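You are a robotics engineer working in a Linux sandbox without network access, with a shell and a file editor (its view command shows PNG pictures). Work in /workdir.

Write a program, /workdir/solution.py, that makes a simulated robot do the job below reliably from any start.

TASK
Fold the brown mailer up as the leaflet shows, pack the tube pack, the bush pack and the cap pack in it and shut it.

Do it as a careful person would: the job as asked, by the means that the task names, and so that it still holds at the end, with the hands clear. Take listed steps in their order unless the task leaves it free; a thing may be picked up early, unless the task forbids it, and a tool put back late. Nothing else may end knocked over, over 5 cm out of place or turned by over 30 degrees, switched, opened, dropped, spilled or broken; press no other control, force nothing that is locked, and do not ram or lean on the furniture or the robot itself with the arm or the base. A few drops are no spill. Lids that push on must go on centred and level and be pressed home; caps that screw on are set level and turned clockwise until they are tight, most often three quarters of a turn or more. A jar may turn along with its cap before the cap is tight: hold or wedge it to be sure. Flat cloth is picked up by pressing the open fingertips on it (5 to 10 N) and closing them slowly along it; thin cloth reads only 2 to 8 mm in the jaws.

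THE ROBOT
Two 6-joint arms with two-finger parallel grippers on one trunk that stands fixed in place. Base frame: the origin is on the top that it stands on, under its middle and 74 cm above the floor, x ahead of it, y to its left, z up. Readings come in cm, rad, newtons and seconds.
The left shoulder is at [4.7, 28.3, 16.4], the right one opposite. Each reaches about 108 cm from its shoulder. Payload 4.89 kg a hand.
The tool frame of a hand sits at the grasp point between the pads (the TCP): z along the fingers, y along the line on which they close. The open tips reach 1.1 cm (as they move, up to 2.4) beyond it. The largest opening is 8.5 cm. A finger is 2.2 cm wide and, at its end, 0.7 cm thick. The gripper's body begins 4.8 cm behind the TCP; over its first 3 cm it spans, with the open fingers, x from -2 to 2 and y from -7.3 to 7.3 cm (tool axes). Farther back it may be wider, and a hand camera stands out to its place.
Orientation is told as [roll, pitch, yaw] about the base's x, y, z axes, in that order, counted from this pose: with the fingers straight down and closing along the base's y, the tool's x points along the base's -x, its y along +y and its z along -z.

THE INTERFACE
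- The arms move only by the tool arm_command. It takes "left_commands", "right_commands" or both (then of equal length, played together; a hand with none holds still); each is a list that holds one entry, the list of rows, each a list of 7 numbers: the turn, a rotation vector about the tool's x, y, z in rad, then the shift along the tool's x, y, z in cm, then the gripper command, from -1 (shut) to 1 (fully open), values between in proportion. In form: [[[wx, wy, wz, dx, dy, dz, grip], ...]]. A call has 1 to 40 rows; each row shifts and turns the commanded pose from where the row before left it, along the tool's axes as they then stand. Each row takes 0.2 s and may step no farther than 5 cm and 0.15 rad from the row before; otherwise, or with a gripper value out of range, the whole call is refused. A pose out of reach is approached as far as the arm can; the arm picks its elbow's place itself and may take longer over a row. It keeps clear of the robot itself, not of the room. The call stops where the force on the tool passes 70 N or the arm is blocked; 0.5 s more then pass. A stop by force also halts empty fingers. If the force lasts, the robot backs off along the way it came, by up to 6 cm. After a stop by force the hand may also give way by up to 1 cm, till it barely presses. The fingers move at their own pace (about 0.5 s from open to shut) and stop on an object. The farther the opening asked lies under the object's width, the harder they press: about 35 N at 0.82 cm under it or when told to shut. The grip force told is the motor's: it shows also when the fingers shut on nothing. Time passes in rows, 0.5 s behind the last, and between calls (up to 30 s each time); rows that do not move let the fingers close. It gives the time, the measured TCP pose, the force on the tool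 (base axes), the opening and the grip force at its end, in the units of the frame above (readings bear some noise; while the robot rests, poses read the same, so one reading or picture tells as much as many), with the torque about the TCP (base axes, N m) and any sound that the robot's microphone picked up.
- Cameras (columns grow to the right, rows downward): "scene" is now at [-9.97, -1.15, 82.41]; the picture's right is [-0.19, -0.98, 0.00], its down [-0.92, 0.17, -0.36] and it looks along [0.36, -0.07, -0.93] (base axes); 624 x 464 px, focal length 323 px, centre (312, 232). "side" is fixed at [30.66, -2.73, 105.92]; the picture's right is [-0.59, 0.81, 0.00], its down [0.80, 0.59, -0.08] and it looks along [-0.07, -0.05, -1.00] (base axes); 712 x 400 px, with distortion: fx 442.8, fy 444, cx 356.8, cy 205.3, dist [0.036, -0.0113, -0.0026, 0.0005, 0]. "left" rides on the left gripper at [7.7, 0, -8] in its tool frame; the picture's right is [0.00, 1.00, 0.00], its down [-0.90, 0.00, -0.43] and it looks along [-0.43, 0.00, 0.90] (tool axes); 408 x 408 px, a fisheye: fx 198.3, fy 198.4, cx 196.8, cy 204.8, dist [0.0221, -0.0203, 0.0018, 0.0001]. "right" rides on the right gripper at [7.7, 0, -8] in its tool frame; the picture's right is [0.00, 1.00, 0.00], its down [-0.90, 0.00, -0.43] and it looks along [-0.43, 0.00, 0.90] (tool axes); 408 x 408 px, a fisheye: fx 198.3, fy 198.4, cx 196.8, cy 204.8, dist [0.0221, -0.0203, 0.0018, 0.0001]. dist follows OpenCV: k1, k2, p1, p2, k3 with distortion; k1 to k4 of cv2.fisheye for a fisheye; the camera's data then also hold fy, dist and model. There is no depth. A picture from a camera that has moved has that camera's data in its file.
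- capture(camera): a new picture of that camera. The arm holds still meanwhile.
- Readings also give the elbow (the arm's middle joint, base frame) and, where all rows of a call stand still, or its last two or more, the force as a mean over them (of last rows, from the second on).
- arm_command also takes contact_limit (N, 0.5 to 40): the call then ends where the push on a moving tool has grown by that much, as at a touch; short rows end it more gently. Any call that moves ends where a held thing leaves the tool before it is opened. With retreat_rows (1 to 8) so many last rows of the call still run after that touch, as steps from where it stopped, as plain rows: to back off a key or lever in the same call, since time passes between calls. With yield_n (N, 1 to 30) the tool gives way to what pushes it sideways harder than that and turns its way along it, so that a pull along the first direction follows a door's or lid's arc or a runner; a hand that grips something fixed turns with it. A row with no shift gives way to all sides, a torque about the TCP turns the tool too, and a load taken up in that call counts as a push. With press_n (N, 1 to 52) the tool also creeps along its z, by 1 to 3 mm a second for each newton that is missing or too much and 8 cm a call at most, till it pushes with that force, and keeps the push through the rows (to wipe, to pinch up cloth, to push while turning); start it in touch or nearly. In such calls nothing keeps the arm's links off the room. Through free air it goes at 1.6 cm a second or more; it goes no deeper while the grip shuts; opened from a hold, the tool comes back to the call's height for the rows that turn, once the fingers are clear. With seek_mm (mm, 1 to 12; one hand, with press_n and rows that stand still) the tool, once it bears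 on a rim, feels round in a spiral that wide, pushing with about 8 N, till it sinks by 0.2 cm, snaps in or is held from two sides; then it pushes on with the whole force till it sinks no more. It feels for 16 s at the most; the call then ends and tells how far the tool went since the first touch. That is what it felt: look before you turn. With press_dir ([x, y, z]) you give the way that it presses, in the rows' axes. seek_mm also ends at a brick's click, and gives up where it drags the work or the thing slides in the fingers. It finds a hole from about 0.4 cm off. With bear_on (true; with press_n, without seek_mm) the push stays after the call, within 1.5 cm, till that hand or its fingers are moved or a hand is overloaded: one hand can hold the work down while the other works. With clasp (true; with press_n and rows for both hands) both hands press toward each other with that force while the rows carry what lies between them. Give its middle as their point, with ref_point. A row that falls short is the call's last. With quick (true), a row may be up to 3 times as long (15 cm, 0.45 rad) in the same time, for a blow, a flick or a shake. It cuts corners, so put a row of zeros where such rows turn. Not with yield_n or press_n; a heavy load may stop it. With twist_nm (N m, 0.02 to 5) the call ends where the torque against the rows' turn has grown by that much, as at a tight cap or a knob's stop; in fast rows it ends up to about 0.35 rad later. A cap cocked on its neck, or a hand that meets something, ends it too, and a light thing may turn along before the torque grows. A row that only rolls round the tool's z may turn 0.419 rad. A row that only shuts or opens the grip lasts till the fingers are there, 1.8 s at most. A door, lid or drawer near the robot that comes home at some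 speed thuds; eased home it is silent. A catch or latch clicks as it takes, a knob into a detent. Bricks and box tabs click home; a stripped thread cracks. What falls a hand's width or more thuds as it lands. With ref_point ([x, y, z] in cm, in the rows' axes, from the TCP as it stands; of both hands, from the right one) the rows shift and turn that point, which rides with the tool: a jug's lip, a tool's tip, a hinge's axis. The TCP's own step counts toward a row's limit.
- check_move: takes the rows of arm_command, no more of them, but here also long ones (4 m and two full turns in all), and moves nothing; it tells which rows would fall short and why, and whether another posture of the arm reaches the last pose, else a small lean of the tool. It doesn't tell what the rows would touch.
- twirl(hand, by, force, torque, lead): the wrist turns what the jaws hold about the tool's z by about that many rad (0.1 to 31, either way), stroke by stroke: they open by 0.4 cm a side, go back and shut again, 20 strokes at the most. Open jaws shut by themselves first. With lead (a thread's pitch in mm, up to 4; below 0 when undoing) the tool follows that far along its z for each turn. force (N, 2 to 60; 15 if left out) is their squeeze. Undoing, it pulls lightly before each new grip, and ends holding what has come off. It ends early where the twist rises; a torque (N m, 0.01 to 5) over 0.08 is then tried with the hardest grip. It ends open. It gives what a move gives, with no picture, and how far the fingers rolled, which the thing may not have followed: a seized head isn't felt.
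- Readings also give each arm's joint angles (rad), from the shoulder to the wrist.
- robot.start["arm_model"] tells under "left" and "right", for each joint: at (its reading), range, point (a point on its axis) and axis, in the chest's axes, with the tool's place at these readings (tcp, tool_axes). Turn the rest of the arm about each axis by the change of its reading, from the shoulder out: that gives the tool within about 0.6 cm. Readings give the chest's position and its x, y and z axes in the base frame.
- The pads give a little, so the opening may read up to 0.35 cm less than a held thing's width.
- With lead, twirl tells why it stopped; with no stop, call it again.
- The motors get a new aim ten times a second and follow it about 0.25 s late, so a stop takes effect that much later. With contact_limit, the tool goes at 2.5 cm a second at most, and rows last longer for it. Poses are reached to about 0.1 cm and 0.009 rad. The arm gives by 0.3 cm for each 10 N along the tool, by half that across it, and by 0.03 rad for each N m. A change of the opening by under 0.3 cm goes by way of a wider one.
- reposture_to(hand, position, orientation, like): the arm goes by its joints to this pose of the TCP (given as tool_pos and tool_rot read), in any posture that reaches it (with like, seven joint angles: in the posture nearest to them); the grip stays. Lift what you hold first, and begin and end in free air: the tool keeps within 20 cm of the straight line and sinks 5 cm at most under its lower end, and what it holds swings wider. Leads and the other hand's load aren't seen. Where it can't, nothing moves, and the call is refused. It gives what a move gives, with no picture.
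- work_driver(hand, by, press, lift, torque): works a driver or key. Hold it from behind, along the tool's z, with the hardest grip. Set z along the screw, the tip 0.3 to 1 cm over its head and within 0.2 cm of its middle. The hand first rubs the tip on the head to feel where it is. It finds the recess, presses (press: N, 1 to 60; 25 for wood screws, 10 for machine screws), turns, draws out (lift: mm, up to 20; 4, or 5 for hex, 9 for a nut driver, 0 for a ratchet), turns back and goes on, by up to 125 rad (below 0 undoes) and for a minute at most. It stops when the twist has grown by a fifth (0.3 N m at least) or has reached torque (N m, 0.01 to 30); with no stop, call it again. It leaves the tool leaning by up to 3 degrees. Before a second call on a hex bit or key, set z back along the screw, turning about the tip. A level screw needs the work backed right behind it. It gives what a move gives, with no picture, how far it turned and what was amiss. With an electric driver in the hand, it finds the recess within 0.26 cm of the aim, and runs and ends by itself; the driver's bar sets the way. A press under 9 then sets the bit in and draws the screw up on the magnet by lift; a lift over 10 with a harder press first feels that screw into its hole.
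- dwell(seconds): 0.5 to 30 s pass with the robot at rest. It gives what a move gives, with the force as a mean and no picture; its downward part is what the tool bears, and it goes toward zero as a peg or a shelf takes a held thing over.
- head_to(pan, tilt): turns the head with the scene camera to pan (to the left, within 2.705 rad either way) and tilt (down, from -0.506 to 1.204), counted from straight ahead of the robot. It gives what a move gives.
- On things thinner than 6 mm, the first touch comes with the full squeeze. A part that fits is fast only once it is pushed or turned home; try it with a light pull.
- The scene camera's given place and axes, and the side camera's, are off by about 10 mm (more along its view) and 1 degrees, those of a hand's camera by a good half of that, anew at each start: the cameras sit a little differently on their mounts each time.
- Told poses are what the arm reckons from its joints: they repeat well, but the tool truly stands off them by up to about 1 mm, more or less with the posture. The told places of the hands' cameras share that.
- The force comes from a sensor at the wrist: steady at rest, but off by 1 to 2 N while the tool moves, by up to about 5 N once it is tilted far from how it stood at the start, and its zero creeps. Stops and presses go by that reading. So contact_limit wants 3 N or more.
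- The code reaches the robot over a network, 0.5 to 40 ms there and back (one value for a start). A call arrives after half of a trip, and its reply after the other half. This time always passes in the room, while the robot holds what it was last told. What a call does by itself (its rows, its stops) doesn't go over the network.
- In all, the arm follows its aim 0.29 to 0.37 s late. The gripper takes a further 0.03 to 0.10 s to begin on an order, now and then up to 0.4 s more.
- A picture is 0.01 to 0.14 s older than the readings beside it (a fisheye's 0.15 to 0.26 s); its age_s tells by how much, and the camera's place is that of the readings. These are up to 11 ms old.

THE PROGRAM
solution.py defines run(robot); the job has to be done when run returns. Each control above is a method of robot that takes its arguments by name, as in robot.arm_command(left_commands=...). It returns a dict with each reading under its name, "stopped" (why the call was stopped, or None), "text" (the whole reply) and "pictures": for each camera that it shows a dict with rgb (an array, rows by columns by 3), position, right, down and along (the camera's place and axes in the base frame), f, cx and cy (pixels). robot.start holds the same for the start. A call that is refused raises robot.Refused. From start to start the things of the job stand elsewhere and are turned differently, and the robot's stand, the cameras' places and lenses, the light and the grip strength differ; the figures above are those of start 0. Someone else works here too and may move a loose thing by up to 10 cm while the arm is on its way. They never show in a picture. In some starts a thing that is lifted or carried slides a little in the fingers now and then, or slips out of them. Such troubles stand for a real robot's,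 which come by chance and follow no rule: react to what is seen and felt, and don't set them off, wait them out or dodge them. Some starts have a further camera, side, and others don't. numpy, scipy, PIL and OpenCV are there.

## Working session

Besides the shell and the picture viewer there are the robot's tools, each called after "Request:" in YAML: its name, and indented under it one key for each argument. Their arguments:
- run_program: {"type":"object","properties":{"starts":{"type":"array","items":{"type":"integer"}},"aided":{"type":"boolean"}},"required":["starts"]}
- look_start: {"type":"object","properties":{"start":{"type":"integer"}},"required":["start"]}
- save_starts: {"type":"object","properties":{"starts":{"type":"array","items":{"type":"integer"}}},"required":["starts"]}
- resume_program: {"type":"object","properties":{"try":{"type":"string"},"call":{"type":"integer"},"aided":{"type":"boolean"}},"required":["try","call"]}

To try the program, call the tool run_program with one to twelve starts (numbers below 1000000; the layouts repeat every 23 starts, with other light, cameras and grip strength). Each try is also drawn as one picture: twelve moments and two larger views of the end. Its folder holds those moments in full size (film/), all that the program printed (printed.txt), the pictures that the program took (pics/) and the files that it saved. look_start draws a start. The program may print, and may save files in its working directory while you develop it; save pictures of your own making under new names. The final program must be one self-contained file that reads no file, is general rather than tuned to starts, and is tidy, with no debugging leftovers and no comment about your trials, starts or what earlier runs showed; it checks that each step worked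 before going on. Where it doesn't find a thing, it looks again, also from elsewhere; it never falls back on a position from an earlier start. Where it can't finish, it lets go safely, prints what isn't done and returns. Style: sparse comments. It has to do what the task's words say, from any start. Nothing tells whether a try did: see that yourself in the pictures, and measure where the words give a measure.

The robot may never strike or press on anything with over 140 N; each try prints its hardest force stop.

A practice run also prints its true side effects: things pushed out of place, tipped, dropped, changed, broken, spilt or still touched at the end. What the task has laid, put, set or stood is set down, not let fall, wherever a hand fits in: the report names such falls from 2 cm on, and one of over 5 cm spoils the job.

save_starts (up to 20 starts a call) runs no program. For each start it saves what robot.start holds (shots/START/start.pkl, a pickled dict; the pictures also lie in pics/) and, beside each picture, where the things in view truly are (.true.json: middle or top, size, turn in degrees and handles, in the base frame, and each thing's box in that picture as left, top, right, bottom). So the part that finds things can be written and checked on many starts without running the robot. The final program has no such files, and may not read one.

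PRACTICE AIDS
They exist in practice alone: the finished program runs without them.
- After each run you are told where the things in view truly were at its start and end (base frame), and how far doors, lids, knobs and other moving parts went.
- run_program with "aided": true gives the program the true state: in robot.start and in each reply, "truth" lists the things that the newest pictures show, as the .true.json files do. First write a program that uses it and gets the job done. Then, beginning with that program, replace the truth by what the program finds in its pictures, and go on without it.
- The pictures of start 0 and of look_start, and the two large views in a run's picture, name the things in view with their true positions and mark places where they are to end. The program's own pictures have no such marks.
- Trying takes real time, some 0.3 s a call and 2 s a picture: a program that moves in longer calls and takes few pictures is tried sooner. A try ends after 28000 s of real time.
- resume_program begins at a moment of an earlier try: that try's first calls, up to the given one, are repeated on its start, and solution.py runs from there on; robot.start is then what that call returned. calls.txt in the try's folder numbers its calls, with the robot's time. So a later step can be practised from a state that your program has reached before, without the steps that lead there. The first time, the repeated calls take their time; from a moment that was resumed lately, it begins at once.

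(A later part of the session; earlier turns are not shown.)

```bash
cd /workdir/src; cat see.py view.py; cat dev.py x1.py fake.py sum.sh brief.sh
```

```text
# ---------------------------------------------------------------- shapes

def blank():
    """Panels as name: (parent, point on the crease, direction away from it, outline).

    The origin is the middle of the base, u runs along the front wall and v towards the lid."""
    def both(half):
        return half + [(-u, v) for u, v in half[::-1]]

    ear = [(10, 6.25), (14.9, 6.25), (15.3, 6.7), (15.3, 10.7), (13, 12), (10, 12.2)]
    panels = {
        'base': (None, (0, 0), (0, 1), both([(10.33, -5.9), (10.33, 5.9)])),
        'front': ('base', (0, -5.9), (0, -1), both([(0.1, -11.2), (0.85, -11.55), (1.2, -12.4), (10, -12.4), (10, -5.9)])),
        'back': ('base', (0, 5.9), (0, 1), both([(10, 5.9), (10, 12.43)])),
        'lid': ('back', (0, 12.43), (0, 1), both([(9.2, 12.43), (9.2, 23.9)])),
        'tuck': ('lid', (0, 23.9), (0, 1), both([(8.6, 23.9), (8.6, 27.5), (8, 29.1), (6.4, 29.75)]))}
    inner = [(17.51, 5.55), (23.7, 5.25), (23.7, 4.1), (23.95, 4.1), (23.95, 2.2), (23.7, 2.2)]
    sides = {
        'front ear': ('front', 10, [(u, -v) for u, v in ear[::-1]]),
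        'back ear': ('back', 10, ear),
        'outer': ('base', 10.33, [(10.33, -6), (16.83, -6), (16.83, 6), (10.33, 6)]),
        'top': ('outer', 16.83, [(16.83, -6), (17.51, -5.55), (17.51, 5.55), (16.83, 6)]),
        'inner': ('top', 17.51, [(u, -v) for u, v in inner] + inner[::-1]),
        'wing': ('lid', 9.2, [(9.2, 12.85), (11, 13.4), (12.3, 14.5), (13.5, 16), (14.5, 17.5), (14.5, 21.4), (9.2, 23.2)])}
    for m, (name, (parent, hinge, outline)) in product((1, -1), sides.items()):
        parent = parent if parent in panels else (parent, m)
        panels[name, m] = parent, (m * hinge, 0), (m, 0), [(m * u, v) for u, v in outline][::m]
    return panels


class Shape:
    """Hinged flat panels. A state holds x, y, z, yaw and the angles of the creases."""

    def __init__(self, panels, thick, step):
        self.panels, self.thick = panels, thick
        rim, normal, along, fill, owner = [], [], [], [], []
        for i, (_, _, _, outline) in enumerate(panels.values()):
            P = np.array(outline, float)
            for a, b in zip(P, np.roll(P, -1, 0)):
                t, n = unit(b - a), max(1, round(np.linalg.norm(b - a) / step))
                for f in (0, *((np.arange(n) + 0.5) / n)):
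                    rim.append((*(a + f * (b - a)), 0))
                    along.append((*t, 0))
                    normal.append((t[1], -t[0], 0) if f else (0, 0, 0))
                    owner.append(i)
            fill += [(*(P.mean(0) + f * (p - P.mean(0))), 0, i) for p in P for f in (0.45, 0.85)]
        self.rim, self.normal, self.along, self.owner, self.fill = map(np.array, (rim, normal, along, owner, fill))

    def frames(self, state):
        F = {None: (rot(UP, state['yaw']), A(state['x'], state['y'], state.get('z', 0) + self.thick / 2))}
        for name, (parent, at, out, _) in self.panels.items():
            R, t = F[parent]
            Q, at = rot((out[1], -out[0], 0), state.get(name, 0)), A(*at, 0)
            F[name] = R @ Q, t + R @ (at - Q @ at)
        return [np.array(x[1:]) for x in zip(*F.values())]

    def place(self, state, points, owner):
        R, t = self.frames(state)
        return np.einsum('nij,...nj->...ni', R[owner], points) + t[owner]

    def faces(self):
        return np.array([self.rim + s * self.thick / 2 * UP for s in (-1, 1)])

    def mask(self, view, state):
        q = np.round(view.project(self.place(state, self.faces(), self.owner)).clip(-2000, 2000) * 8).astype(np.int32)
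        mask = np.zeros(view.rgb.shape[:2], np.uint8)
        for i in range(len(self.panels)):
            low, high = np.ascontiguousarray(q[:, self.owner == i])
            for polygon in (low, high, cv2.convexHull(np.vstack([low, high])) if len(self.panels) == 1 else high):
                cv2.fillPoly(mask, [polygon], 1, shift=3)
        return mask


def box(length, width, height):
    outline = [(a * length / 2, b * width / 2) for a, b in ((1, -1), (1, 1), (-1, 1), (-1, -1))]
    return Shape({'body': (None, (0, 0), (0, 1), outline)}, height, 0.4)


MAILER = Shape(blank(), 0.3, 0.8)
PACKS = {'tube': (13.5, 3.4, 1.7), 'bush': (7.0, 4.2, 1.7), 'cap': (6.6, 4.2, 1.7)}


# ---------------------------------------------------------------- pictures

def sample(image, q):
    flat = q.reshape(-1, 2).astype(np.float32)
    flat = np.pad(flat, ((0, -len(flat) % 256), (0, 0))).reshape(-1, 256, 2)
    got = cv2.remap(image, flat, None, cv2.INTER_LINEAR, borderMode=cv2.BORDER_CONSTANT)
    return got.reshape(-1, *image.shape[2:])[:q.size // 2].reshape(*q.shape[:-1], *image.shape[2:])


class View:
    """A picture with its camera; mount is that camera's offset (cm, degrees) from where it is said to be."""

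    def __init__(self, name, picture, mount, robot_parts):
        self.name, self.mount = name, mount
        self.rgb = cv2.GaussianBlur(picture['rgb'].astype(np.float32), (0, 0), 0.7)
        self.eye, self.axes = A(*picture['position']), np.array([picture[k] for k in ('right', 'down', 'along')])
        self.f, self.centre = A(picture['f'], picture.get('fy', picture['f'])), A(picture['cx'], picture['cy']) - 0.5
        self.fisheye, self.dist = picture.get('model') == 'fisheye', np.resize([*picture.get('dist', ()), 0, 0, 0, 0, 0], 5)
        rows, cols = self.rgb.shape[:2]
        q = (np.stack(np.meshgrid(np.arange(0, cols, 4), np.arange(0, rows, 4)), -1) + 1.5 - self.centre) / self.f
        r = np.linalg.norm(q, axis=-1, keepdims=True) + 1e-9
        angle = r if self.fisheye else np.arctan(r)
        rays = np.concatenate([q / r * np.sin(angle), np.cos(angle)], -1).reshape(-1, 3) @ self.axes
        ends = self.eye + rays * (self.eye[2] / np.maximum(-rays[:, 2:], self.eye[2] / 200))
        parts = [c for c, gap in zip(robot_parts, gaps([(self.eye, self.eye, 0)], robot_parts)[0]) if gap > 1]
        clear = gaps([(self.eye, end, 0) for end in ends], parts).min(1) > 0.4
        whole = lambda cells: cv2.resize(cells.reshape(q.shape[:2]).astype(np.float32), (cols, rows)) > 0.9
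        self.clear = whole(clear & (r.ravel() < 1.03))
        self.table = self.clear & whole((np.abs(ends[:, 0] - 18) < 15) & (np.abs(ends[:, 1]) < 48) & (ends[:, 2] < 0.1))

    def project(self, P, mount=None):
        m = self.mount if mount is None else mount
        x, y, z = np.moveaxis(((P - self.eye) @ self.axes.T - m[:3]) @ Rot.from_rotvec(np.radians(m[3:])).as_matrix(), -1, 0)
        k = self.dist
        if self.fisheye:
            r = np.hypot(x, y) + 1e-9
            a = np.minimum(np.arctan2(r, z), 1.7)
            s = a * np.polyval([*k[3::-1], 1], a * a) / r
            x, y = x * s, y * s
        else:
            x, y = (np.clip(t / np.maximum(z, 0.1), -2, 2) for t in (x, y))
            r2 = np.minimum(x * x + y * y, 1.6)
            s = np.polyval([k[4], k[1], k[0], 1], r2)
            x, y = (x * s + 2 * k[2] * x * y + k[3] * (r2 + 2 * x * x), y * s + k[2] * (r2 + 2 * y * y) + 2 * k[3] * x * y)
        return np.stack([x, y], -1) * self.f + self.centre

    def grey(self):
        """Colour of the bare table."""
        seen = self.rgb[self.table]
        plain = seen[(np.ptp(seen, axis=1) < 0.27 * seen.max(1)) & (seen.sum(1) > 150)]
        return np.median(plain, 0) if len(plain) > 500 else None

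    def classify(self, grey):
        """Mark where the picture tells anything, how much it looks like card, and each pack's contrast and hue."""
        ramp = lambda x, a, b: np.clip((x - a) / (b - a), 0, 1).astype(np.float32)
        grow = lambda mask, n: cv2.dilate(mask.astype(np.uint8), np.ones((n, n), np.uint8)) > 0
        rgb = self.rgb / grey.astype(np.float32)
        light = rgb.mean(-1) + 0.01
        warm = (rgb[..., 0] - rgb[..., 2]) / (3 * light)
        self.known = (self.clear & ~grow((light < 0.4) & (np.abs(warm + 0.03) < 0.13) | (light < 0.1), 3)).astype(np.float32)
        blue, yellow, glow = -warm * light, (rgb[..., 1] - rgb[..., 2]) / 3, np.log(light.clip(0.5))
        self.card = ramp(warm, 0, 0.18) * ~grow(yellow > 0.22 * light, 5)
        self.goods = grow(np.maximum(blue, yellow) > 0.22 * light, 15 if self.fisheye else 5)
        self.tones = {'tube': (2.5 * ramp(blue, 0, 0.16), 2 * ramp(blue, 0.04, 0.1)),
                      'bush': (2 * ramp(yellow, 0, 0.3) + glow, 2.5 * ramp(yellow, 0.14, 0.21)),
                      'cap': (3.3 * glow - 2 * ramp(np.abs(warm), 0.08, 0.25), 3 * ramp(np.abs(warm - 0.04), 0.1, 0.06) - 1.8)}

    def edges(self, state, reach):
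        """Points of the mailer's silhouette, their normals in the picture and where the edge is seen along those."""
        shape, faces = MAILER, MAILER.faces()
        P = shape.place(state, faces, shape.owner)
        q = self.project(P)
        n = (self.project(shape.place(state, faces[0] + 0.1 * shape.along, shape.owner)) - q[0]) @ [[0, 1], [-1, 0]]
        n /= np.linalg.norm(n, axis=1, keepdims=True) + 1e-9
        scale = np.linalg.norm(P[0] - self.eye, axis=1) / self.f[0]
        mask, found = shape.mask(self, state).astype(np.float32), []
        for out in (n, -n):
            face = (q * out).sum(-1).argmax(0)
            p = q[face, np.arange(len(n))]
            free = sample(mask, p + 2 * out) + sample(mask, p + 3.5 * out) < 0.2
            i = np.flatnonzero(free & shape.normal.any(1) & (sample(self.known, p) > 0.5) & (scale > 0.035))
            if not len(i):
                continue
            step = np.clip(reach / scale[i] / 16, 0.35, 2.5)[:, None]
            s = np.arange(-22, 23) * step
            line = p[i, None] + s[..., None] * out[i, None]
            ink, known = sample(self.card, line), sample(self.known, line) > 0.9
            a, b, k = ink[:, 6:-6], ink[:, 7:-5], known[:, 1:-11] & known[:, 6:-6] & known[:, 12:]
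            falls = (a >= 0.5) & (b < 0.5) & (ink[:, 1:-11] > 0.6) & (ink[:, 12:] < 0.4) & k
            where = s[:, 6:-6] + step * (a - 0.5) / np.maximum(a - b, 1e-6)
            where = where[np.arange(len(i)), np.where(falls, np.abs(where), 1e3).argmin(1)]
            i, where = i[falls.any(1)], where[falls.any(1)]
            found.append((i, face[i], out[i], (p[i] * out[i]).sum(1) + where, scale[i]))
        return [np.concatenate(x) for x in zip(*found)]


def fit(views, state, spread, reaches, mounts=None):
    """Move the free entries of a state (and the mounts) until the mailer's silhouette lies on the edges seen."""
    keys, mounts, faces = list(spread), mounts or {}, MAILER.faces()
    x = A(*(state.get(k, 0) for k in keys), *(m for mount in mounts.values() for m in mount))
    prior = np.r_[x[:len(keys)], np.zeros(6 * len(mounts))]
    sigma = A(*spread.values(), *(0.8 if camera == 'scene' else 0.45 for camera in mounts for _ in range(6)))
    unpack = lambda x: ({**state, **dict(zip(keys, x))}, dict(zip(mounts, x[len(keys):].reshape(-1, 6))))
    for reach in reaches:
        seen = [(v, e) for v in views if (e := v.edges(unpack(x)[0], reach)) and len(e[0])]
        if not seen:
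            return state

        def misses(x):
            now, mount = unpack(x)
            P = MAILER.place(now, faces, MAILER.owner)
            return np.concatenate([((v.project(P[face, i], mount.get(v.name)) * n).sum(1) - at) * scale
                                   for v, (i, face, n, at, scale) in seen])

        noise = np.concatenate([0.08 + 0.7 * e[4] for _, e in seen])
        r = misses(x)
        J = np.array([(misses(x + 0.01 * e) - r) / 0.01 for e in np.eye(len(x))]).T
        d = np.zeros(len(x))
        for _ in range(6):
            w = 0.25 / noise ** 2 / (1 + ((r + J @ d) / np.maximum(noise, reach / 3)) ** 2) ** 2
            H = J.T @ (w[:, None] * J) + np.diag(sigma ** -2)
            d = -np.linalg.solve(H, J.T @ (w * r) + (x - prior) / sigma ** 2)
        x = x + d
        for camera, mount in unpack(x)[1].items():
            mounts[camera][:] = mount
    return unpack(x)[0]


def grid(x, y, dx, dy, step):
    return np.stack(np.meshgrid(x + np.arange(-dx, dx + 0.01, step), y + np.arange(-dy, dy + 0.01, step), 0), -1).reshape(-1, 3)


def search(rate, cells, yaws):
    """The best rating over places and turns, and where it is."""
    scores = np.array([rate(cells, rot(UP, yaw)) for yaw in yaws])
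    turn, i = np.unravel_index(scores.argmax(), scores.shape)
    return scores.max(), dict(x=cells[i, 0], y=cells[i, 1], yaw=yaws[turn])


def overlap(views, state):
    """Area (cm2) of the mailer's silhouettes that looks like card, less the area that does not; and the area seen."""
    total = np.zeros(2)
    for v in views:
        mask = MAILER.mask(v, state) > 0
        pixel = (np.clip(np.linalg.norm(v.eye - (state['x'], state['y'], 3)), 20, 70) / v.f[0]) ** 2
        known = v.known[mask] * ~v.goods[mask]
        total += pixel * A(((2 * v.card[mask] - 1) * known).sum(), known.sum())
    return total


def track_mailer(views, state, unsure=(), mounts=None):
    """How well the mailer is seen, and its state refined from the expected one; the unsure creases may be at any angle."""
    pose, results = dict(x=3, y=3, yaw=8), []
    body = MAILER.place({**state, 'x': 0, 'y': 0, 'yaw': 0}, MAILER.fill[::2, :3], MAILER.fill[::2, 3].astype(int))
    areas = [(grid(24, 0, 22, 26, 1.7), np.arange(-180, 180, 7.5))]
    if 'x' in state:
        areas[:0] = None, (grid(state['x'], state['y'], 12, 12, 1.2), state['yaw'] + np.arange(-30, 31, 6))

    def rate(cells, R):
        return sum(sample((2 * v.card - 1) * v.known, v.project(cells[:, None] + body @ R.T)) for v in views[:3]).sum(1)

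    for area in areas:
        now = {**state, **(search(rate, *area)[1] if area else {})}
        for key in unsure:
            now[key] = max(np.arange(0, 111, 7.5), key=lambda a: overlap(views, {**now, key: a})[0] - 0.08 * abs(a - state.get(key, 0)))
        loose = [k for k in list(MAILER.panels)[1:] if now.get(k) or 'ear' in k[0]]
        now = fit(views, now, {**pose, **dict.fromkeys(loose, 1.5)}, (2.5, 1.5), mounts)
        now = fit(views, now, {**pose, **dict.fromkeys(loose, 6)}, (1.2, 0.8, 0.5, 0.4), mounts)
        good, seen = overlap(views, now)
        results.append((good / (seen + 20), now))
        if results[-1][0] > 0.78:
            break
    return max(results, key=lambda r: r[0])


def rate_pack(name, views, x, y, z, dx, dy, step):
    """Rates places of a pack by its hue and by the contrast along each side of its top, in a map made of all views."""
    length, width, height = PACKS[name]
    corner, pixel = A(x - dx - 9, y - dy - 9), step / 2
    xy = corner + pixel * np.stack(np.meshgrid(np.arange((2 * dx + 18) / pixel), np.arange((2 * dy + 18) / pixel)), -1)
    total, weight = 0, 1e-3
    for v in views:
        layers = np.dstack([*v.tones[name], v.clear])
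        top, foot = (sample(layers, v.project(np.insert(xy, 2, level, -1))) for level in (z + height, z))
        w = (top[..., 2] > 0.99) * (30 / np.hypot(np.linalg.norm(xy - v.eye[:2], axis=-1), v.eye[2])) ** 2
        beside = np.where(foot[..., 2] > 0.99, np.minimum(top[..., 0], foot[..., 0]), top[..., 0])
        total, weight = total + w[..., None] * np.dstack([top[..., 0], beside, top[..., 1:]]), weight + w[..., None]
    tone, beside, hue, seen = cv2.split(cv2.GaussianBlur(np.float32(total / weight), (0, 0), 0.7))
    along = np.linspace(-0.8, 0.8, 5 if step > 0.3 else 12)
    sides = np.array([[(a, b) if i else (b, a) for a in along] for i in (0, 1) for b in (-1, 1)])
    inset = np.where(np.abs(sides) == 1, sides, 0) * (0.15 + 0.6 * step)
    sides = sides * (length / 2, width / 2)

    def rate(cells, R):
        read = lambda image, P: sample(image, (cells[:, None, None, :2] + P @ R[:2, :2].T - corner) / pixel)
        contrast = np.tanh(read(tone, sides - inset) - read(beside, sides + inset))
        contrast = (contrast * (0.3 + 0.7 * read(seen, sides + inset))).mean(-1)
        return (contrast.mean(-1) + contrast.min(-1)) / 2 * read(hue, 0.8 * sides).mean((1, 2)).clip(0, 1)
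    return rate


def find_pack(name, views, near=None, reach=12):
    """Pose of a pack lying on the table or in the mailer, or None."""
    x, y, z, dx, dy = (near['x'], near['y'], near['z'], reach, reach) if near else (18, 0, 0, 28, 68)
    match, pack = search(rate_pack(name, views, x, y, z, dx, dy, 0.7), grid(x, y, dx, dy, 0.7), np.arange(0, 180, 7.5))
    if match < (0.73 if name == 'cap' else 0.48):
        return None
    x, y, yaw = pack.values()
    _, pack = search(rate_pack(name, views, x, y, z, 1, 1, 0.15), grid(x, y, 1.2, 1.2, 0.15), yaw + np.arange(-12, 13, 1.5))
    return {**pack, 'z': z}


class Eyes:
    def __init__(self, robot, bot):
        self.robot, self.bot = robot, bot
        self.mounts = {camera: np.zeros(6) for camera in ('scene', 'left', 'right')}
        self.greys = {}

    def views(self):
        self.bot.wait(0.5)
        parts = POST + [c for h in SIDE for c in capsules(h, self.bot.pose(h))]
        views = [View(c, self.robot.capture(camera=c)['pictures'][c], mount, parts) for c, mount in self.mounts.items()]
        for v in views:
            grey = v.grey()
            first = self.greys.setdefault(v.name, np.full(3, 115.0) if grey is None else grey)
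            v.classify(first if grey is None else first * np.clip(grey.sum() / first.sum(), 0.75, 1.3))
        return views


# ---- development wrapper
import sys, pickle, time, traceback
_LOG = open('log.txt', 'w')
def log(*a): print(*a, file=_LOG, flush=True)
NAMES = {'front wall': 'front', 'back wall': 'back', 'lid': 'lid', 'tuck flap': 'tuck'}
for _s, _m in (('right', 1), ('left', -1)):
    for _a, _b in (('front ear', 'front ear'), ('back ear', 'back ear'), ('outer wall', 'outer'), ('wall top', 'top'), ('inner wall', 'inner'), ('lid wing', 'wing')): NAMES[_s + ' ' + _a] = (_b, _m)
def short(k): return k[:2].upper() if isinstance(k, str) else ''.join(w[0] for w in k[0].split()).upper() + '+-'[k[1] < 0]
def truth(r): return {t['name'].replace('brown mailer ', ''): t for t in r.get('truth', [])}
def true_state(r):
    t = truth(r); s = {NAMES[k]: t[k]['now'] for k in NAMES if k in t}
    if 'brown mailer' in t: m = t['brown mailer']; s.update(x=m['centre'][0], y=m['centre'][1], yaw=m['yaw'])
    return s
class Count:
    def __init__(s, r): s._r = r; s.n = 0; s.start = r.start; s.Refused = r.Refused; s.known = {}; s.shown = {}
    def __getattr__(s, k):
        def f(**kw):
            s.n += 1; r = getattr(s._r, k)(**kw); s.reply = r; s.known.update(true_state(r))
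            if r.get('stopped') and 'held thing' not in r['stopped']: log('   STOP', r['stopped'][:90])
            return r
        return f
    def news(s):
        out = ''
        if 'x' in s.known and any(abs(s.known[k] - s.shown.get(k, 999)) > t for k, t in (('x', 0.25), ('y', 0.25), ('yaw', 1.1))):
            out += '@%.1f,%.1f,%.0f ' % tuple(s.known[k] for k in ('x', 'y', 'yaw')); s.shown.update({k: s.known[k] for k in ('x', 'y', 'yaw')})
        for k in NAMES.values():
            if k in s.known and abs(s.known[k] - s.shown.get(k, 0)) > 2.5: out += '%s=%.0f ' % (short(k), s.known[k]); s.shown[k] = s.known[k]
        return out
def caller():
    f = sys._getframe(2)
    while f.f_code.co_name in ('go', 'move', '_move', 'both', '<lambda>', 'approach'): f = f.f_back
    return '%s+%d' % (f.f_code.co_name, f.f_lineno - f.f_code.co_firstlineno)
_play = Bot.play
def _devplay(s, path, **kw):
    tag = caller()
    for h, P in path.items():
        o = other(h); ms = [margin(h, x, capsules(o, path[o][i] if o in path else s.cmd[o])) for i, x in enumerate(P)]
        if min(ms) < 0.3: log('   MARGIN', tag, h, int(np.argmin(ms)), len(P), round(min(ms), 1), np.round(P[int(np.argmin(ms))][0], 1))
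    heard = s.heard
    try: _play(s, path, **kw)
    finally:
        msg = ''
        for h in path:
            e = s.pose(h)[0] - s.cmd[h][0]; f = s.force(h); msg += ' ' + h[0]
            if np.linalg.norm(e) > 0.25: msg += ' e' + ','.join('%.1f' % x for x in e)
            if np.linalg.norm(f) > 3: msg += ' F' + ','.join('%.0f' % x for x in f)
            if abs(s.opening(h) - (s.cmd[h][2] + 1) * 4.25) > 0.12: msg += ' op%.2f' % s.opening(h)
        if not QUIET: log('#%d' % s.robot.n, tag + msg, s.robot.news(), s.heard[len(heard):], '' if 'held thing' not in (s.last['stopped'] or '') else 'LEFT')
Bot.play = _devplay
QUIET = False
def run(robot):
    t0 = time.time()
    try: main(Count(robot))
    except Exception: log(''.join(traceback.format_exc().splitlines(True)[-9:]))
    log('real', round(time.time() - t0))
_views = Eyes.views
K = [0]
def _devviews(s):
    s.bot.wait(0.5); pics = {}; seen = {}; things = {}; robot = s.robot
    class Keep:
        def capture(_, camera):
            r = robot.capture(camera=camera); pics[camera] = dict(r['pictures'][camera]); seen.update(true_state(r)); things.update(truth(r)); return r
    s.robot = Keep(); wait = s.bot.wait; s.bot.wait = lambda t: None
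    try: V = _views(s)
    finally: s.robot = robot; s.bot.wait = wait
    robot.things.update(things); robot.seen = seen
    pickle.dump(dict(pics=pics, seen=seen, known=dict(robot.known), things=things, expect=dict(JOB.state), packs=dict(JOB.packs), clicks=dict(JOB.clicks), mounts=s.mounts, greys=s.greys, poses={h: s.bot.pose(h) for h in SIDE}, n=robot.n), open('look%02d.pkl' % K[0], 'wb')); K[0] += 1
    return V
Eyes.views = _devviews
_track = track_mailer
def track_mailer(views, state, unsure=(), mounts=None):
    match, s = _track(views, state, unsure, mounts); r = JOB.robot; T = r.known
    if len(views) > 1:
        if 'x' in T: msg = 'err %.2f,%.2f,%.1f ' % (s['x'] - T['x'], s['y'] - T['y'], wrap(s['yaw'] - T['yaw'])) + ' '.join('%s %.0f/%.0f' % (short(n), s.get(n, 0), T[n]) for n in r.seen if n not in ('x', 'y', 'yaw') and n[0] not in ('top',) and abs(s.get(n, 0) - T[n]) > 9)
        else: msg = '%.1f,%.1f,%.0f' % placed(s)
        log('#%d look %d q%.2f' % (r.n, K[0] - 1, match), msg, ' '.join('?%s=%.0f' % (short(n), s[n]) for n in unsure), r.news())
    return match, s
_find = find_pack
def find_pack(name, views, near=None, reach=12):
    s = _find(name, views, near, reach); t = JOB.robot.things.get(name + ' pack')
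    log('   find', name, K[0] - 1, s and '%.1f,%.1f,%.0f' % placed(s), s and t and 'err %.2f,%.2f,%.1f z%.1f' % (s['x'] - t['centre'][0], s['y'] - t['centre'][1], wrap(s['yaw'] - t['yaw'], 180), t['centre'][2]))
    return s
_stuck = Stuck.__init__
def _devstuck(s, *a): _stuck(s, *a); log('   STUCK', *a)
Stuck.__init__ = _devstuck
_plan = Job.plan_carry
def _devplan(s, name, *a):
    t = time.time(); p = _plan(s, name, *a); log('   plan', name, '%.0f,%.0f,%.0f' % placed(s.packs[name]), p and '%s c%d t%d a%d goal%s r%d %s gate%s' % (p[0], *p[1][1:4], np.round(placed(p[2]), 1).tolist(), p[3], list(p[5].values()), np.round(p[4][1][0][:2]).tolist()), '%.1fs' % (time.time() - t)); return p
Job.plan_carry = _devplan
_reaches = Bot.reaches
def _devreach(s, h, way):
    ok = _reaches(s, h, way)
    if not ok: log('   CHECK', s.robot.reply['text'][:150])
    return ok
Bot.reaches = _devreach
_step = Job.step
def _devstep(s, words, action, done, *unsure):
    def act():
        pickle.dump(dict(state=s.state, packs=s.packs, clicks=s.clicks, mounts=s.eyes.mounts, greys=s.eyes.greys, holds=list(s.holds), cmd=s.bot.cmd, ground=getattr(s, 'ground', 0)), open('at%03d.pkl' % s.robot.n, 'wb'))
        log('== %s try %d #%d t=%.0f' % (words, s.retry, s.robot.n, s.bot.last.get('clock', 0))); action()
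    _step(s, words, act, done, *unsure)
Job.step = _devstep
def main(robot):
    global JOB
    robot.things = {}; robot.seen = {}; JOB = Job(robot)
    try: JOB.run(); log('DONE t=%.0f' % JOB.bot.last['clock'])
    except Stuck: log('FAILED', JOB.todo); JOB.back_off()
import sys,pickle,json,glob
FAKE=True
exec(open('/workdir/solution.py').read().replace("open('log.txt', 'w')","sys.stdout").replace('pickle.dump(','(lambda *a: 0)(').replace("open('at%03d.pkl' % s.robot.n, 'wb')",'0'))
QUIET=len(sys.argv)<3
class Fake:
    class Refused(Exception): pass
    def __init__(s,n):
        s.start=pickle.load(open(f'/workdir/shots/{n}/start.pkl','rb')); s.t=0
        T={}
        for k in (n+46,n+23,n):
            for f in glob.glob(f'/workdir/shots/{k}/pics/*.true.json'):
                for t in json.load(open(f))['things']: T[t['name']]=t
        s.start['truth']=list(T.values()); s.r=dict(s.start,text='')
        s.P={h:[A(*s.r[h+'_tool_pos']),Rot.from_euler('xyz',s.r[h+'_tool_rot']).as_matrix()@DOWN] for h in SIDE}
    def arm_command(s,**k):
        n=0
        for h in SIDE:
            for row in k.get(h+'_commands',[[]])[0]:
                p,R=s.P[h]; assert np.linalg.norm(row[3:6])<=5.001 and np.linalg.norm(row[:3])<=0.1501,row
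                s.P[h]=[p+R@A(*row[3:6]),R@Rot.from_rotvec(row[:3]).as_matrix()]; s.r[h+'_opening']=(row[6]+1)*4.25
            n=max(n,len(k.get(h+'_commands',[[]])[0]))
            s.r[h+'_tool_pos']=list(s.P[h][0]); s.r[h+'_tool_rot']=list(Rot.from_matrix(s.P[h][1]@DOWN).as_euler('xyz'))
        s.t+=n*0.2+0.5; s.r['text']='heard: click, click'; s.r['stopped']=None; s.r['clock']=s.t
        return dict(s.r)
    def dwell(s,seconds): s.t+=seconds; return dict(s.r)
    def check_move(s,**k):
        r=np.array(list(k.values())[0][0]); assert len(r)<=40 and np.linalg.norm(r[:,3:6],axis=1).sum()<390 and np.linalg.norm(r[:,:3],axis=1).sum()<12.3
        return dict(text='ok')
    def head_to(s,**k): return dict(s.r)
class FakeEyes:
    def __init__(s,*a): s.mounts={}; s.greys={}
    def views(s): return []
Eyes=FakeEyes
def look(s,*u): s.views=[]
Folder.look=look
Folder.check_pinch=lambda s,h: None
def survey(s):
    s.bot.move({h: [s.at(22, -33, 20, 0, 300, 15, m=m, where=(0, 0, 90))] for h, m in SIDE.items()})
    t=truth(s.robot.start); s.state={k:v for k,v in true_state(s.robot.start).items() if k in('x','y','yaw')}
    s.packs={n:dict(x=t[n+' pack']['centre'][0],y=t[n+' pack']['centre'][1],yaw=t[n+' pack']['yaw'],z=0) for n in PACKS}
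Job.survey=survey
def find_pack(name,views,near=None,reach=0): return dict(JOB.packs[name])
_pb=Job.push_back
def pb(s,name):
    _pb(s,name); p=s.at(0,4,0,0)[0]; s.packs[name].update(x=p[0],y=p[1])
Job.push_back=pb
Bot.opening=lambda s,h: s.last[h+'_opening']+(1.2 if getattr(globals().get('JOB'),'carrying',None)==h else 0.4*(abs(s.last[h+'_opening']-0.5)<0.01))
Bot.force=lambda s,h: A(0,0,0)
Job.step=_step if QUIET else _devstep
for n in (range(23) if sys.argv[1]=='all' else sys.argv[1].split(',')):
    print('start',n); f=Fake(int(n)); run(f); print('time',round(f.t))
#!/bin/bash
# troubles of a batch: sum.sh 053
cd /workdir; for D in runs/$1_*; do echo "## ${D#runs/} $(grep -E '^(DONE|FAILED|real)' $D/log.txt | tr '\n' ' ')"; awk '/^==/{s=$0} /STUCK|CHECK|MARGIN|Error|heard: thud|None|try [1-9]/ || (/STOP/ && !/changed by as much/){ if (s!=p) print "  " s; p=s; if ($0!~/^==/ && $0!=q) print "   " substr($0,1,110); q=$0}' $D/log.txt | head -${2:-7}; done
#!/bin/bash
cd /workdir; src/last.sh ${1:-1} | grep -v -E "^#[0-9]+ [a-z_]+\+[0-9]+( [lr]( op[0-9.]+)?)+ *$"
```

```bash
cd /workdir; F='^#[0-9]+ [a-z_]+\+[0-9]+( [lr]( op[0-9.]+)?)+ *$'; awk '/== crease an inner wall/{p=1} p' runs/053_start232/log.txt | grep -v -E "$F" | cut -c1-170 | head -90
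```

```text
== crease an inner wall try 0 #136 t=224
#141 lift+7 l e0.1,0.6,0.2 F2,19,3 @29.5,1.6,88   
#148 look 18 q0.90 err 0.07,-0.03,0.2 BE- 34/17 ?I+=3 
== crease an inner wall try 1 #148 t=243
#151 lift+3 l F-1,0,5   
#153 lift+7 l e0.1,0.6,0.1 F3,23,0 FE-=88   
#154 lift+14 l e0.0,0.1,0.3 F-2,1,7 T+=4 I+=93   
#155 crease_inner+10 l T+=9 I+=142   
#156 crease_inner+11 l T+=1 I+=72   
#160 look 19 q0.90 err 0.02,-0.04,-0.2 BE- 33/17 ?I+=76 
== raise a side wall try 0 #160 t=262
#161 crease_outer+4 l I+=84   
#162 crease_outer+5 l e0.0,0.4,0.1 F-0,10,1 I+=93   
#163 crease_outer+6 l F-0,7,1 FE+=90 BE+=90 O+=90 I+=73   
#164 crease_outer+7 l BE+=73 O+=42   
#168 look 20 q0.90 err 0.05,-0.04,-0.3 BE- 33/17 ?O+=42 
== roll a side wall over the ears try 0 #168 t=276
#169 free+3 r @29.8,1.4,87 FE+=88 FE-=85   
#170 hold_lid+11 r FR=84   
#174 look 21 q0.88 err -0.19,-0.22,-0.5 FR 117/84  
#175 hold_lid+14 r op0.29 @30.2,1.1,86 BA=84 LI=4 TU=6 BE+=76 O+=35   
#179 look 22 q0.86 err -0.06,-0.11,-0.0 BE- 33/16  
#181 roll+18 l BE+=89 O+=88 T+=6 I+=123   
#182 roll+21 l F2,0,8 op0.95 T+=56   
#183 seat+2 l e0.2,-0.0,0.8 F-2,2,30 op0.95 T+=76 I+=104   
#184 seat+4 l e0.3,-0.0,1.2 F-6,3,44 op0.95 T+=87 I+=93  heard: click, click 
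#185 seat+5 l e-0.1,0.3,-0.4 F2,8,-7 op0.95 @29.6,1.4,86 TU=3   
#186 seat+2 l e0.2,0.0,0.6 F-3,1,25 @29.6,1.1,86   
#187 seat+4 l e0.3,-0.0,1.2 F-6,3,44 T+=90 I+=90   
#191 leave+2 r LI=1   
#195 look 23 q0.94 err 0.08,-0.17,-0.2 FR 117/84  
== crease an inner wall try 0 #195 t=324
#196 square_up+10 l op0.95 @29.3,0.2,90   
#200 look 24 q0.94 err 0.02,-0.14,-0.2 FR 118/84  
#203 lift+3 r e0.0,-0.1,0.3 F-2,-1,8   
#205 lift+7 r F-0,-6,0   
#206 lift+13 r e0.1,-0.4,0.1 F-0,-11,1 @29.4,0.5,90   
#207 lift+14 r @29.4,0.2,90 O-=4 T-=14 I-=83   
   STOP stopped in row 10 (right hand): the force on the tool passed its limit at 83 N (the readin
   STUCK a hand was blocked
#208 crease_inner+10 r F0,-3,3 @29.5,1.2,91 T-=10 I-=102   
#209 withdraw+3 r I-=54   
#210 withdraw+3 l @29.3,0.9,90 T+=88   
#211 park+6 l r T-=-0   
#215 look 25 q0.93 err -0.06,-0.03,0.3  ?I-=53 
== raise a side wall try 0 #215 t=353
#221 look 26 q0.94 err 0.07,0.14,-0.1 FR 118/84  
#223 hold_wall+1 l op0.95 I+=93   
#224 square_up+10 l op0.95 @29.4,-0.2,90   
#228 look 27 q0.95 err 0.03,0.10,-0.2 FR 119/84  
#229 crease_outer+4 r O-=0 T-=5 I-=82   
#230 crease_outer+5 r e-0.1,-0.2,0.1 F-1,-9,4 I-=88   
#233 crease_outer+6 r e-0.0,-1.0,-0.1 F-1,-38,3 @29.3,3.3,90 FE+=91 T+=82 I+=97 BE-=20 O-=5 T-=52 I-=59   
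#234 crease_outer+7 r @29.3,2.3,90 T-=49 I-=33   
#238 look 28 q0.90 err -0.02,-0.09,-1.7 FR 118/84 I- 54/33 ?O-=29 
== roll a side wall over the ears try 0 #238 t=382
#239 square_up+10 l e-0.1,2.3,-0.1 op0.95 @29.5,0.1,91   
   STUCK the left hand fell short of its aim
#242 park+6 l r O-=1   
#246 look 29 q0.92 err -0.14,-0.04,0.2 BE- 31/18 O- 28/1 I- 55/33  
== roll a side wall over the ears try 1 #246 t=392
#252 look 30 q0.93 err -0.08,0.06,-0.3 FR 117/84  
#258 roll+18 r e-0.1,-0.5,0.6 F-6,-26,23 op4.09 @29.5,4.0,90 T+=77 I+=103 BE-=24 O-=6 T-=66 I-=44   
   STOP stopped in row 10 (right hand): the force on the tool passed its limit at 73 N (the readin
   STUCK a hand was blocked
#259 roll+21 r op3.28 BE-=18 O-=0 T-=64   
#260 withdraw+3 r I-=33   
#262 park+6 l r e-0.0,-0.3,-0.1 T-=49   
#266 look 31 q0.92 err -0.07,-0.06,-0.4 I+ 91/103 I- 57/33  
== roll a side wall over the ears try 2 #266 t=421
#272 look 32 q0.93 err -0.00,0.00,-0.8 FR 118/84 I+ 92/103  
#275 square_up+10 l op0.95 @29.4,0.0,90   
#279 look 33 q0.95 err -0.02,-0.08,-0.6 FR 118/84 I+ 92/104  
#283 roll+18 r e-0.1,-0.5,0.5 F-6,-26,20 op4.16 @29.6,3.7,89 T+=72 I+=108 BE-=23 O-=6 T-=67 I-=43   
   STOP stopped in row 10 (right hand): the force on the tool passed its limit at 72 N (the readin
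   STUCK a hand was blocked
#284 roll+21 r op3.73 BE-=18 O-=1 T-=62   
#285 withdraw+3 r I-=33   
#287 park+6 l r e-0.1,-0.3,-0.1 T-=49   
#291 look 34 q0.92 err -0.09,-0.03,-0.2 I+ 94/109 I- 64/33  
== roll a side wall over the ears try 3 #291 t=453
#297 look 35 q0.94 err 0.08,0.10,-0.7 FR 120/84 I+ 94/109  
#300 square_up+10 l op0.92 @29.4,0.1,90   
#304 look 36 q0.95 err -0.00,-0.08,-0.3 FR 120/84 I+ 94/109  
#307 roll+18 r e-0.2,-1.1,0.2 F-5,-53,6 op4.03 @29.4,3.3,88 T+=67 BE-=24 O-=6 T-=82 I-=26   
   STOP stopped in row 5 (right hand): the force on the tool passed its limit at 79 N (the reading
   STUCK a hand was blocked
#308 roll+21 r F0,-3,3 op2.81 I+=113 T-=72 I-=38   
#309 withdraw+3 r I-=33   
#310 withdraw+3 l @30.5,3.2,87 FE+=88 BE+=78 O+=52 T+=46 I+=68 BE-=18   
```

```bash
cd /workdir; F='^#[0-9]+ [a-z_]+\+[0-9]+( [lr]( op[0-9.]+)?)+ *$'; awk '/== raise the back wall/{p=1} /== crease an inner wall/{p=0} p' runs/053_start232/log.txt | cut -c1-170 | head -70; echo; grep -h -A8 "== turn in a back ear" runs/053_start23[0135]/log.txt | grep -E "BE" | cut -c1-120
```

```text
== raise the back wall try 0 #53 t=72
#54 grab+2 r l   
#58 look 7 q0.92 err 0.07,-0.01,-0.2   
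#59 grab+3 r   
#60 grab+4 r op0.32 FR=88   
#61 drag+1 r op0.32 @36.5,0.0,89   
#62 raise_back+7 l   
#63 raise_back+8 l e-0.0,-0.0,0.9 F-1,3,22   
#64 raise_back+14 r F4,3,2 op0.32 @27.7,0.0,89 FR=-7 BA=116 LI=3   
#65 raise_back+15 l @27.4,0.0,89   
#66 raise_back+17 r F-1,0,7 op0.29 @25.8,0.0,90 FR=-17 BA=137   
#68 raise_back+19 r op0.32 @36.5,0.0,90 FR=88 BA=65 LI=0   
#69 drag+1 r op0.32 @30.8,0.0,90   
#70 drop_handle+1 r @29.1,0.0,89 FR=42   
#74 look 8 q0.93 err -0.03,0.01,0.0  ?BA=66 
== set the front wall upright try 0 #74 t=117
#75 pin_flap+6 l e-0.2,0.0,0.2 r   
#79 look 9 q0.92 err -0.01,-0.08,0.1   
#80 pin_flap+7 l e0.1,-0.1,1.1 F-8,2,33 op7.24   
#84 look 10 q0.92 err 0.00,-0.09,0.1   
#85 set_front+11 r   
#86 set_front+12 r e0.4,-0.0,0.8 F10,-4,18 FR=142 FE+=-20 FE-=-8   
#88 set_front+14 r FE+=-11   
#92 look 11 q0.91 err -0.01,-0.12,-0.3  ?FR=119 
== turn in a back ear try 0 #92 t=146
#93 back_ear+11 r   
#95 back_ear+12 r @28.8,1.9,87 FE-=-17 BE-=17   
#97 back_ear+15 r   
#101 look 12 q0.81 err 0.05,-0.11,-0.1 FE- -2/-17 BE- 36/17 ?BE-=36 
== turn in a front ear try 0 #101 t=160
#102 front_ear+9 r FE-=-10   
#103 front_ear+10 r op0.68 FR=86 BA=72 FE-=147   
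#105 front_ear+12 r FE-=85   
#109 look 13 q0.91 err 0.05,-0.12,-0.6 BE- 35/17 ?FE-=82 
== turn in a back ear try 0 #109 t=180
#110 free+3 l e0.2,-0.3,1.0   
#111 pin_flap+6 r l   
#115 look 14 q0.91 err 0.09,-0.08,-0.6 FE+ -2/-12 BE- 34/17  
#116 pin_flap+7 r e-0.1,0.0,1.1 F-10,-3,35 op7.27 @29.2,1.7,88   
#120 look 15 q0.91 err 0.08,-0.00,-0.3 FE+ -1/-12 BE- 34/17  
#121 back_ear+11 l   
#122 back_ear+12 l FR=91 BA=63 BE+=130   
#124 back_ear+15 l BE+=73   
#128 look 16 q0.91 err 0.03,-0.02,-0.4 FE+ -2/-12 BE- 34/17 ?BE+=75 
== turn in a front ear try 0 #128 t=204
#129 front_ear+9 l   
#130 front_ear+10 l op0.32 FE+=151   
#132 front_ear+12 l FE+=88   
#136 look 17 q0.91 err 0.06,-0.07,-0.6 BE- 34/17 ?FE+=82 

#68 back_ear+12 r BE-=128   
#70 back_ear+15 r BE-=73   
#74 look 9 q0.89 err -0.16,-0.32,0.0  ?BE-=75 
#95 back_ear+12 l FR=92 BA=61 BE+=131   
#97 back_ear+15 l BE+=74   
#68 back_ear+12 r BE-=130   
#70 back_ear+15 r BE-=74   
#74 look 9 q0.90 err -0.05,-0.11,0.3  ?BE-=75 
#95 back_ear+12 l FR=92 BE+=129   
#97 back_ear+15 l BE+=73   
#93 back_ear+12 r BE-=128   
#95 back_ear+15 r BE-=72   
#99 look 12 q0.90 err -0.04,0.06,-0.3  ?BE-=75 
#120 back_ear+12 l FR=92 BE+=131   
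#122 back_ear+15 l BE+=74   
#146 back_ear+12 r BE-=132   
#148 back_ear+15 r BE-=75   
#152 look 18 q0.91 err -0.09,0.01,-0.1  ?BE-=75 
#173 back_ear+12 l FR=92 BE+=128   
#175 back_ear+15 l BE+=72   
```

```bash
cd /workdir; for s in 232 238 246 230 231 233; do echo "## $s"; awk '/== crease an inner wall/{p=1} /== raise a side wall/{p=0} p' runs/053_start$s/log.txt | grep -E "lift\+(3|7|13|14)|try" | cut -c1-120 | head -14; done; grep -h "set_front+12" runs/053_*/log.txt
```

```text
## 232
== crease an inner wall try 0 #136 t=224
#139 lift+3 l   
#141 lift+7 l e0.1,0.6,0.2 F2,19,3 @29.5,1.6,88   
#142 lift+14 l   
== crease an inner wall try 1 #148 t=243
#151 lift+3 l F-1,0,5   
#153 lift+7 l e0.1,0.6,0.1 F3,23,0 FE-=88   
#154 lift+14 l e0.0,0.1,0.3 F-2,1,7 T+=4 I+=93   
== crease an inner wall try 0 #195 t=324
#203 lift+3 r e0.0,-0.1,0.3 F-2,-1,8   
#205 lift+7 r F-0,-6,0   
#206 lift+13 r e0.1,-0.4,0.1 F-0,-11,1 @29.4,0.5,90   
#207 lift+14 r @29.4,0.2,90 O-=4 T-=14 I-=83   
## 238
== crease an inner wall try 0 #135 t=232
#138 lift+3 l e0.0,0.1,0.2 F-1,1,4   
#140 lift+7 l e0.1,0.5,0.1 F1,16,3   
#141 lift+14 l   
== crease an inner wall try 1 #147 t=251
#150 lift+3 l e-0.0,0.1,0.2 F-1,1,5   
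#152 lift+7 l e0.1,0.6,0.1 F2,20,0 @29.8,-0.2,89   
#153 lift+14 l e0.0,0.1,0.3 F-1,2,8 T+=4 I+=91   
== crease an inner wall try 0 #198 t=345
#201 lift+3 r F-2,0,8   
#203 lift+7 r e0.1,-0.4,0.1 F-1,-15,5 @30.0,-0.1,89   
#204 lift+14 r e0.1,0.1,0.3 F-1,-0,9 I-=95   
## 246
== crease an inner wall try 0 #163 t=270
#166 lift+3 l e0.1,0.0,0.2 F-2,1,7   
#168 lift+7 l e0.2,0.3,0.1 F-1,8,4 @30.8,0.7,95   
#169 lift+13 l e0.2,0.3,0.0 F-0,8,4   
#170 lift+13 l e0.2,0.2,0.1 F-0,8,4 @30.8,0.2,95 BE-=79   
#171 lift+13 l e0.2,0.3,0.1 F-0,8,3   
#172 lift+13 l e0.2,0.3,0.0 F-0,8,3 @30.8,-0.1,94 BE-=83   
#173 lift+14 l @30.9,-0.4,94 BE-=86   
== crease an inner wall try 1 #179 t=294
#182 lift+3 l e0.2,-0.0,0.2 F-3,1,10   
#184 lift+7 l e0.2,0.3,0.1 F-0,8,4 @30.9,-0.8,94 BE-=90   
#185 lift+14 l @30.9,-1.1,94 O+=7 T+=13 I+=70 BE-=93   
== crease an inner wall try 0 #229 t=388
#237 lift+3 r F-2,1,6   
## 230
== crease an inner wall try 0 #109 t=192
#112 lift+3 l F-3,1,9   
#114 lift+7 l e-0.0,0.6,0.1 F0,22,4   
#115 lift+14 l O+=6 T+=12 I+=83   
== crease an inner wall try 0 #156 t=275
#164 lift+3 r F-2,-0,6   
#166 lift+7 r F-0,-6,0   
#167 lift+13 r e0.1,-0.3,0.1 F-0,-10,0 @29.6,0.4,91   
#168 lift+13 r e0.0,-0.4,0.1 F-1,-13,-0   
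#169 lift+14 r e0.0,-0.0,0.3 F0,-1,6 T-=4 I-=96   
## 231
== crease an inner wall try 0 #109 t=190
#112 lift+3 l F-3,1,9   
#114 lift+7 l e0.1,0.4,0.1 F-1,17,4   
#115 lift+14 l @29.8,-0.1,89 O+=5 T+=12 I+=82   
== crease an inner wall try 0 #156 t=272
#164 lift+3 r F0,-0,4   
#166 lift+7 r F-0,-9,0 @29.6,0.3,90   
#167 lift+13 r e0.0,-0.3,0.1 F0,-12,0   
#168 lift+14 r e0.1,0.1,0.3 F0,-1,6 T-=5 I-=94   
## 233
== crease an inner wall try 0 #134 t=222
#137 lift+3 l F-1,0,6   
#139 lift+7 l e0.1,0.4,0.1 F-0,16,2   
#140 lift+14 l e0.0,-0.1,0.3 F2,0,6 T+=4 I+=94   
== crease an inner wall try 0 #184 t=310
#192 lift+3 r F-2,0,8   
#194 lift+7 r e0.1,-0.3,0.1 F-1,-12,4 @29.8,0.3,90   
#195 lift+14 r @29.7,0.0,90 O-=7 T-=12 I-=82   
#60 set_front+12 r e0.4,-0.1,0.8 F11,-3,14 FR=142 FE+=-10 FE-=-9   
#60 set_front+12 r e0.5,-0.0,0.7 F11,-3,15 FR=142 FE+=-10 FE-=-9   
#86 set_front+12 r e0.4,-0.0,0.8 F10,-4,18 FR=142 FE+=-20 FE-=-8   
#85 set_front+12 r e0.4,-0.1,0.7 F11,-3,16 FR=142 FE+=-10 FE-=-9   
#138 set_front+12 r e0.4,-0.0,0.7 F13,-3,17 FR=143 FE+=-10 FE-=-10   
#60 set_front+12 r e0.3,0.0,0.8 F10,-4,18 FR=142 FE+=-20 FE-=-7   
#86 set_front+12 r e0.4,0.0,0.6 F10,-5,17 FR=143 FE+=-15 FE-=-10   
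#86 set_front+12 r e0.3,-0.0,0.7 F9,-3,16 FR=142 FE+=-16 FE-=-9   
#179 set_front+12 r e0.4,0.1,0.7 F12,-2,16 FR=143 FE+=-17 FE-=-10   
#61 set_front+12 r e0.5,0.0,0.6 F11,-3,16 FR=143 FE+=-10 FE-=-9   
#87 set_front+12 r e0.4,0.0,0.7 F11,-4,16 FR=142 FE+=-19 FE-=-9   
#112 set_front+12 r e0.5,0.0,0.7 F11,-3,16 FR=142 FE+=-19 FE-=-8   
```

```bash
cd /workdir; F='^#[0-9]+ [a-z_]+\+[0-9]+( [lr]( op[0-9.]+)?)+ *$'; awk '/== set the front/{p=1} /== raise a side wall/{p=0} p' runs/053_start246/log.txt | grep -v -E "$F" | cut -c1-150 | head -52
```

```text
== set the front wall upright try 0 #100 t=161
#105 look 12 q0.90 err 0.01,-0.16,-0.2   
#106 pin_flap+7 l e0.1,-0.1,1.1 F-9,2,35 op7.11   
#110 look 13 q0.90 err 0.02,-0.16,-0.2   
#112 set_front+12 r e0.5,0.0,0.7 F11,-3,16 FR=142 FE+=-19 FE-=-8   
#114 set_front+14 r FE+=-10   
#118 look 14 q0.89 err 0.03,-0.19,-0.4  ?FR=117 
== turn in a back ear try 0 #118 t=188
#120 back_ear+12 r @30.0,1.2,94 BA=59 FE-=3 BE-=131   
#122 back_ear+15 r BE-=74   
#126 look 15 q0.89 err 0.01,-0.26,-0.4  ?BE-=75 
== turn in a front ear try 0 #126 t=201
#127 front_ear+9 r FR=84   
#128 front_ear+10 r F-2,5,-0 op0.63 FE-=147   
#131 front_ear+12 r FE-=85   
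#135 look 16 q0.87 err 0.03,-0.16,-0.4  ?FE-=82 
== turn in a back ear try 0 #135 t=223
#136 free+3 l e0.1,-0.3,1.0   
#141 look 17 q0.91 err 0.17,-0.01,-0.5   
#142 pin_flap+7 r e0.0,0.0,1.1 F-8,-5,33 op7.17 @30.5,1.2,95   
#146 look 18 q0.90 err 0.20,-0.01,0.1   
#148 back_ear+12 l FR=92 BE+=128   
#150 back_ear+15 l BE+=72   
#154 look 19 q0.89 err 0.11,-0.04,0.1  ?BE+=75 
== turn in a front ear try 0 #154 t=249
#157 front_ear+10 l FE+=150   
#159 front_ear+12 l FE+=87   
#163 look 20 q0.89 err 0.17,-0.05,-0.3  ?FE+=82 
== crease an inner wall try 0 #163 t=270
#166 lift+3 l e0.1,0.0,0.2 F-2,1,7   
#168 lift+7 l e0.2,0.3,0.1 F-1,8,4 @30.8,0.7,95   
#169 lift+13 l e0.2,0.3,0.0 F-0,8,4   
#170 lift+13 l e0.2,0.2,0.1 F-0,8,4 @30.8,0.2,95 BE-=79   
#171 lift+13 l e0.2,0.3,0.1 F-0,8,3   
#172 lift+13 l e0.2,0.3,0.0 F-0,8,3 @30.8,-0.1,94 BE-=83   
#173 lift+14 l @30.9,-0.4,94 BE-=86   
#179 look 21 q0.89 err 0.17,0.30,0.0 BE- 75/86 ?I+=5 
== crease an inner wall try 1 #179 t=294
#182 lift+3 l e0.2,-0.0,0.2 F-3,1,10   
#183 lift+6 l BA=62   
#184 lift+7 l e0.2,0.3,0.1 F-0,8,4 @30.9,-0.8,94 BE-=90   
#185 lift+14 l @30.9,-1.1,94 O+=7 T+=13 I+=70 BE-=93   
#186 crease_inner+10 l O+=2 I+=135   
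#187 crease_inner+11 l T+=3 I+=68   
#191 look 22 q0.89 err 0.18,-0.09,-0.5 BE- 76/93 ?I+=73 
```

```bash
cd /workdir; ls runs/053_start246 | head -50 | tr '\n' ' '; echo; sed -n '/^#142 /,/^#168 /p' runs/053_start246/log.txt | cut -c1-130; sed -n '140,170p' runs/053_start246/calls.txt | cut -c1-200
```

```text
at011.pkl at037.pkl at063.pkl at079.pkl at100.pkl at118.pkl at126.pkl at135.pkl at154.pkl at163.pkl at179.pkl at191.pkl at199.pkl at229.pkl at248.pkl at256.pkl at271.pkl at294.pkl at303.pkl at312.pkl at321.pkl at343.pkl at365.pkl at387.pkl at415.pkl calls.txt film film.png log.txt look00.pkl look01.pkl look02.pkl look03.pkl look04.pkl look05.pkl look06.pkl look07.pkl look08.pkl look09.pkl look10.pkl look11.pkl look12.pkl look13.pkl look14.pkl look15.pkl look16.pkl look17.pkl look18.pkl look19.pkl look20.pkl 
#142 pin_flap+7 r e0.0,0.0,1.1 F-8,-5,33 op7.17 @30.5,1.2,95   
#146 look 18 q0.90 err 0.20,-0.01,0.1   
#147 back_ear+11 l   
#148 back_ear+12 l FR=92 BE+=128   
#150 back_ear+15 l BE+=72   
#154 look 19 q0.89 err 0.11,-0.04,0.1  ?BE+=75 
== turn in a front ear try 0 #154 t=249
#155 front_ear+9 l   
#157 front_ear+10 l FE+=150   
#159 front_ear+12 l FE+=87   
#163 look 20 q0.89 err 0.17,-0.05,-0.3  ?FE+=82 
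== crease an inner wall try 0 #163 t=270
#164 crease_inner+3 l   
#165 lift+2 l   
#166 lift+3 l e0.1,0.0,0.2 F-2,1,7   
#167 lift+6 l   
#168 lift+7 l e0.2,0.3,0.1 F-1,8,4 @30.8,0.7,95   
140 230.3 s capture
141 230.4 s capture
142 234.4 s arm_command
143 235.5 s dwell
144 235.5 s capture
145 235.7 s capture
146 235.8 s capture
147 238.1 s arm_command
148 241.5 s arm_command
149 245.0 s dwell
150 247.7 s arm_command
151 248.8 s dwell
152 248.8 s capture
153 249.0 s capture
154 249.1 s capture
155 252.2 s arm_command
156 255.4 s arm_command
157 258.4 s arm_command
158 262.9 s dwell
159 268.4 s arm_command
160 269.5 s dwell
161 269.5 s capture
162 269.7 s capture
163 269.8 s capture
164 271.4 s arm_command
165 272.3 s arm_command
166 274.1 s arm_command
167 275.2 s arm_command
168 278.6 s arm_command
169 279.7 s arm_command
170 280.8 s arm_command
```

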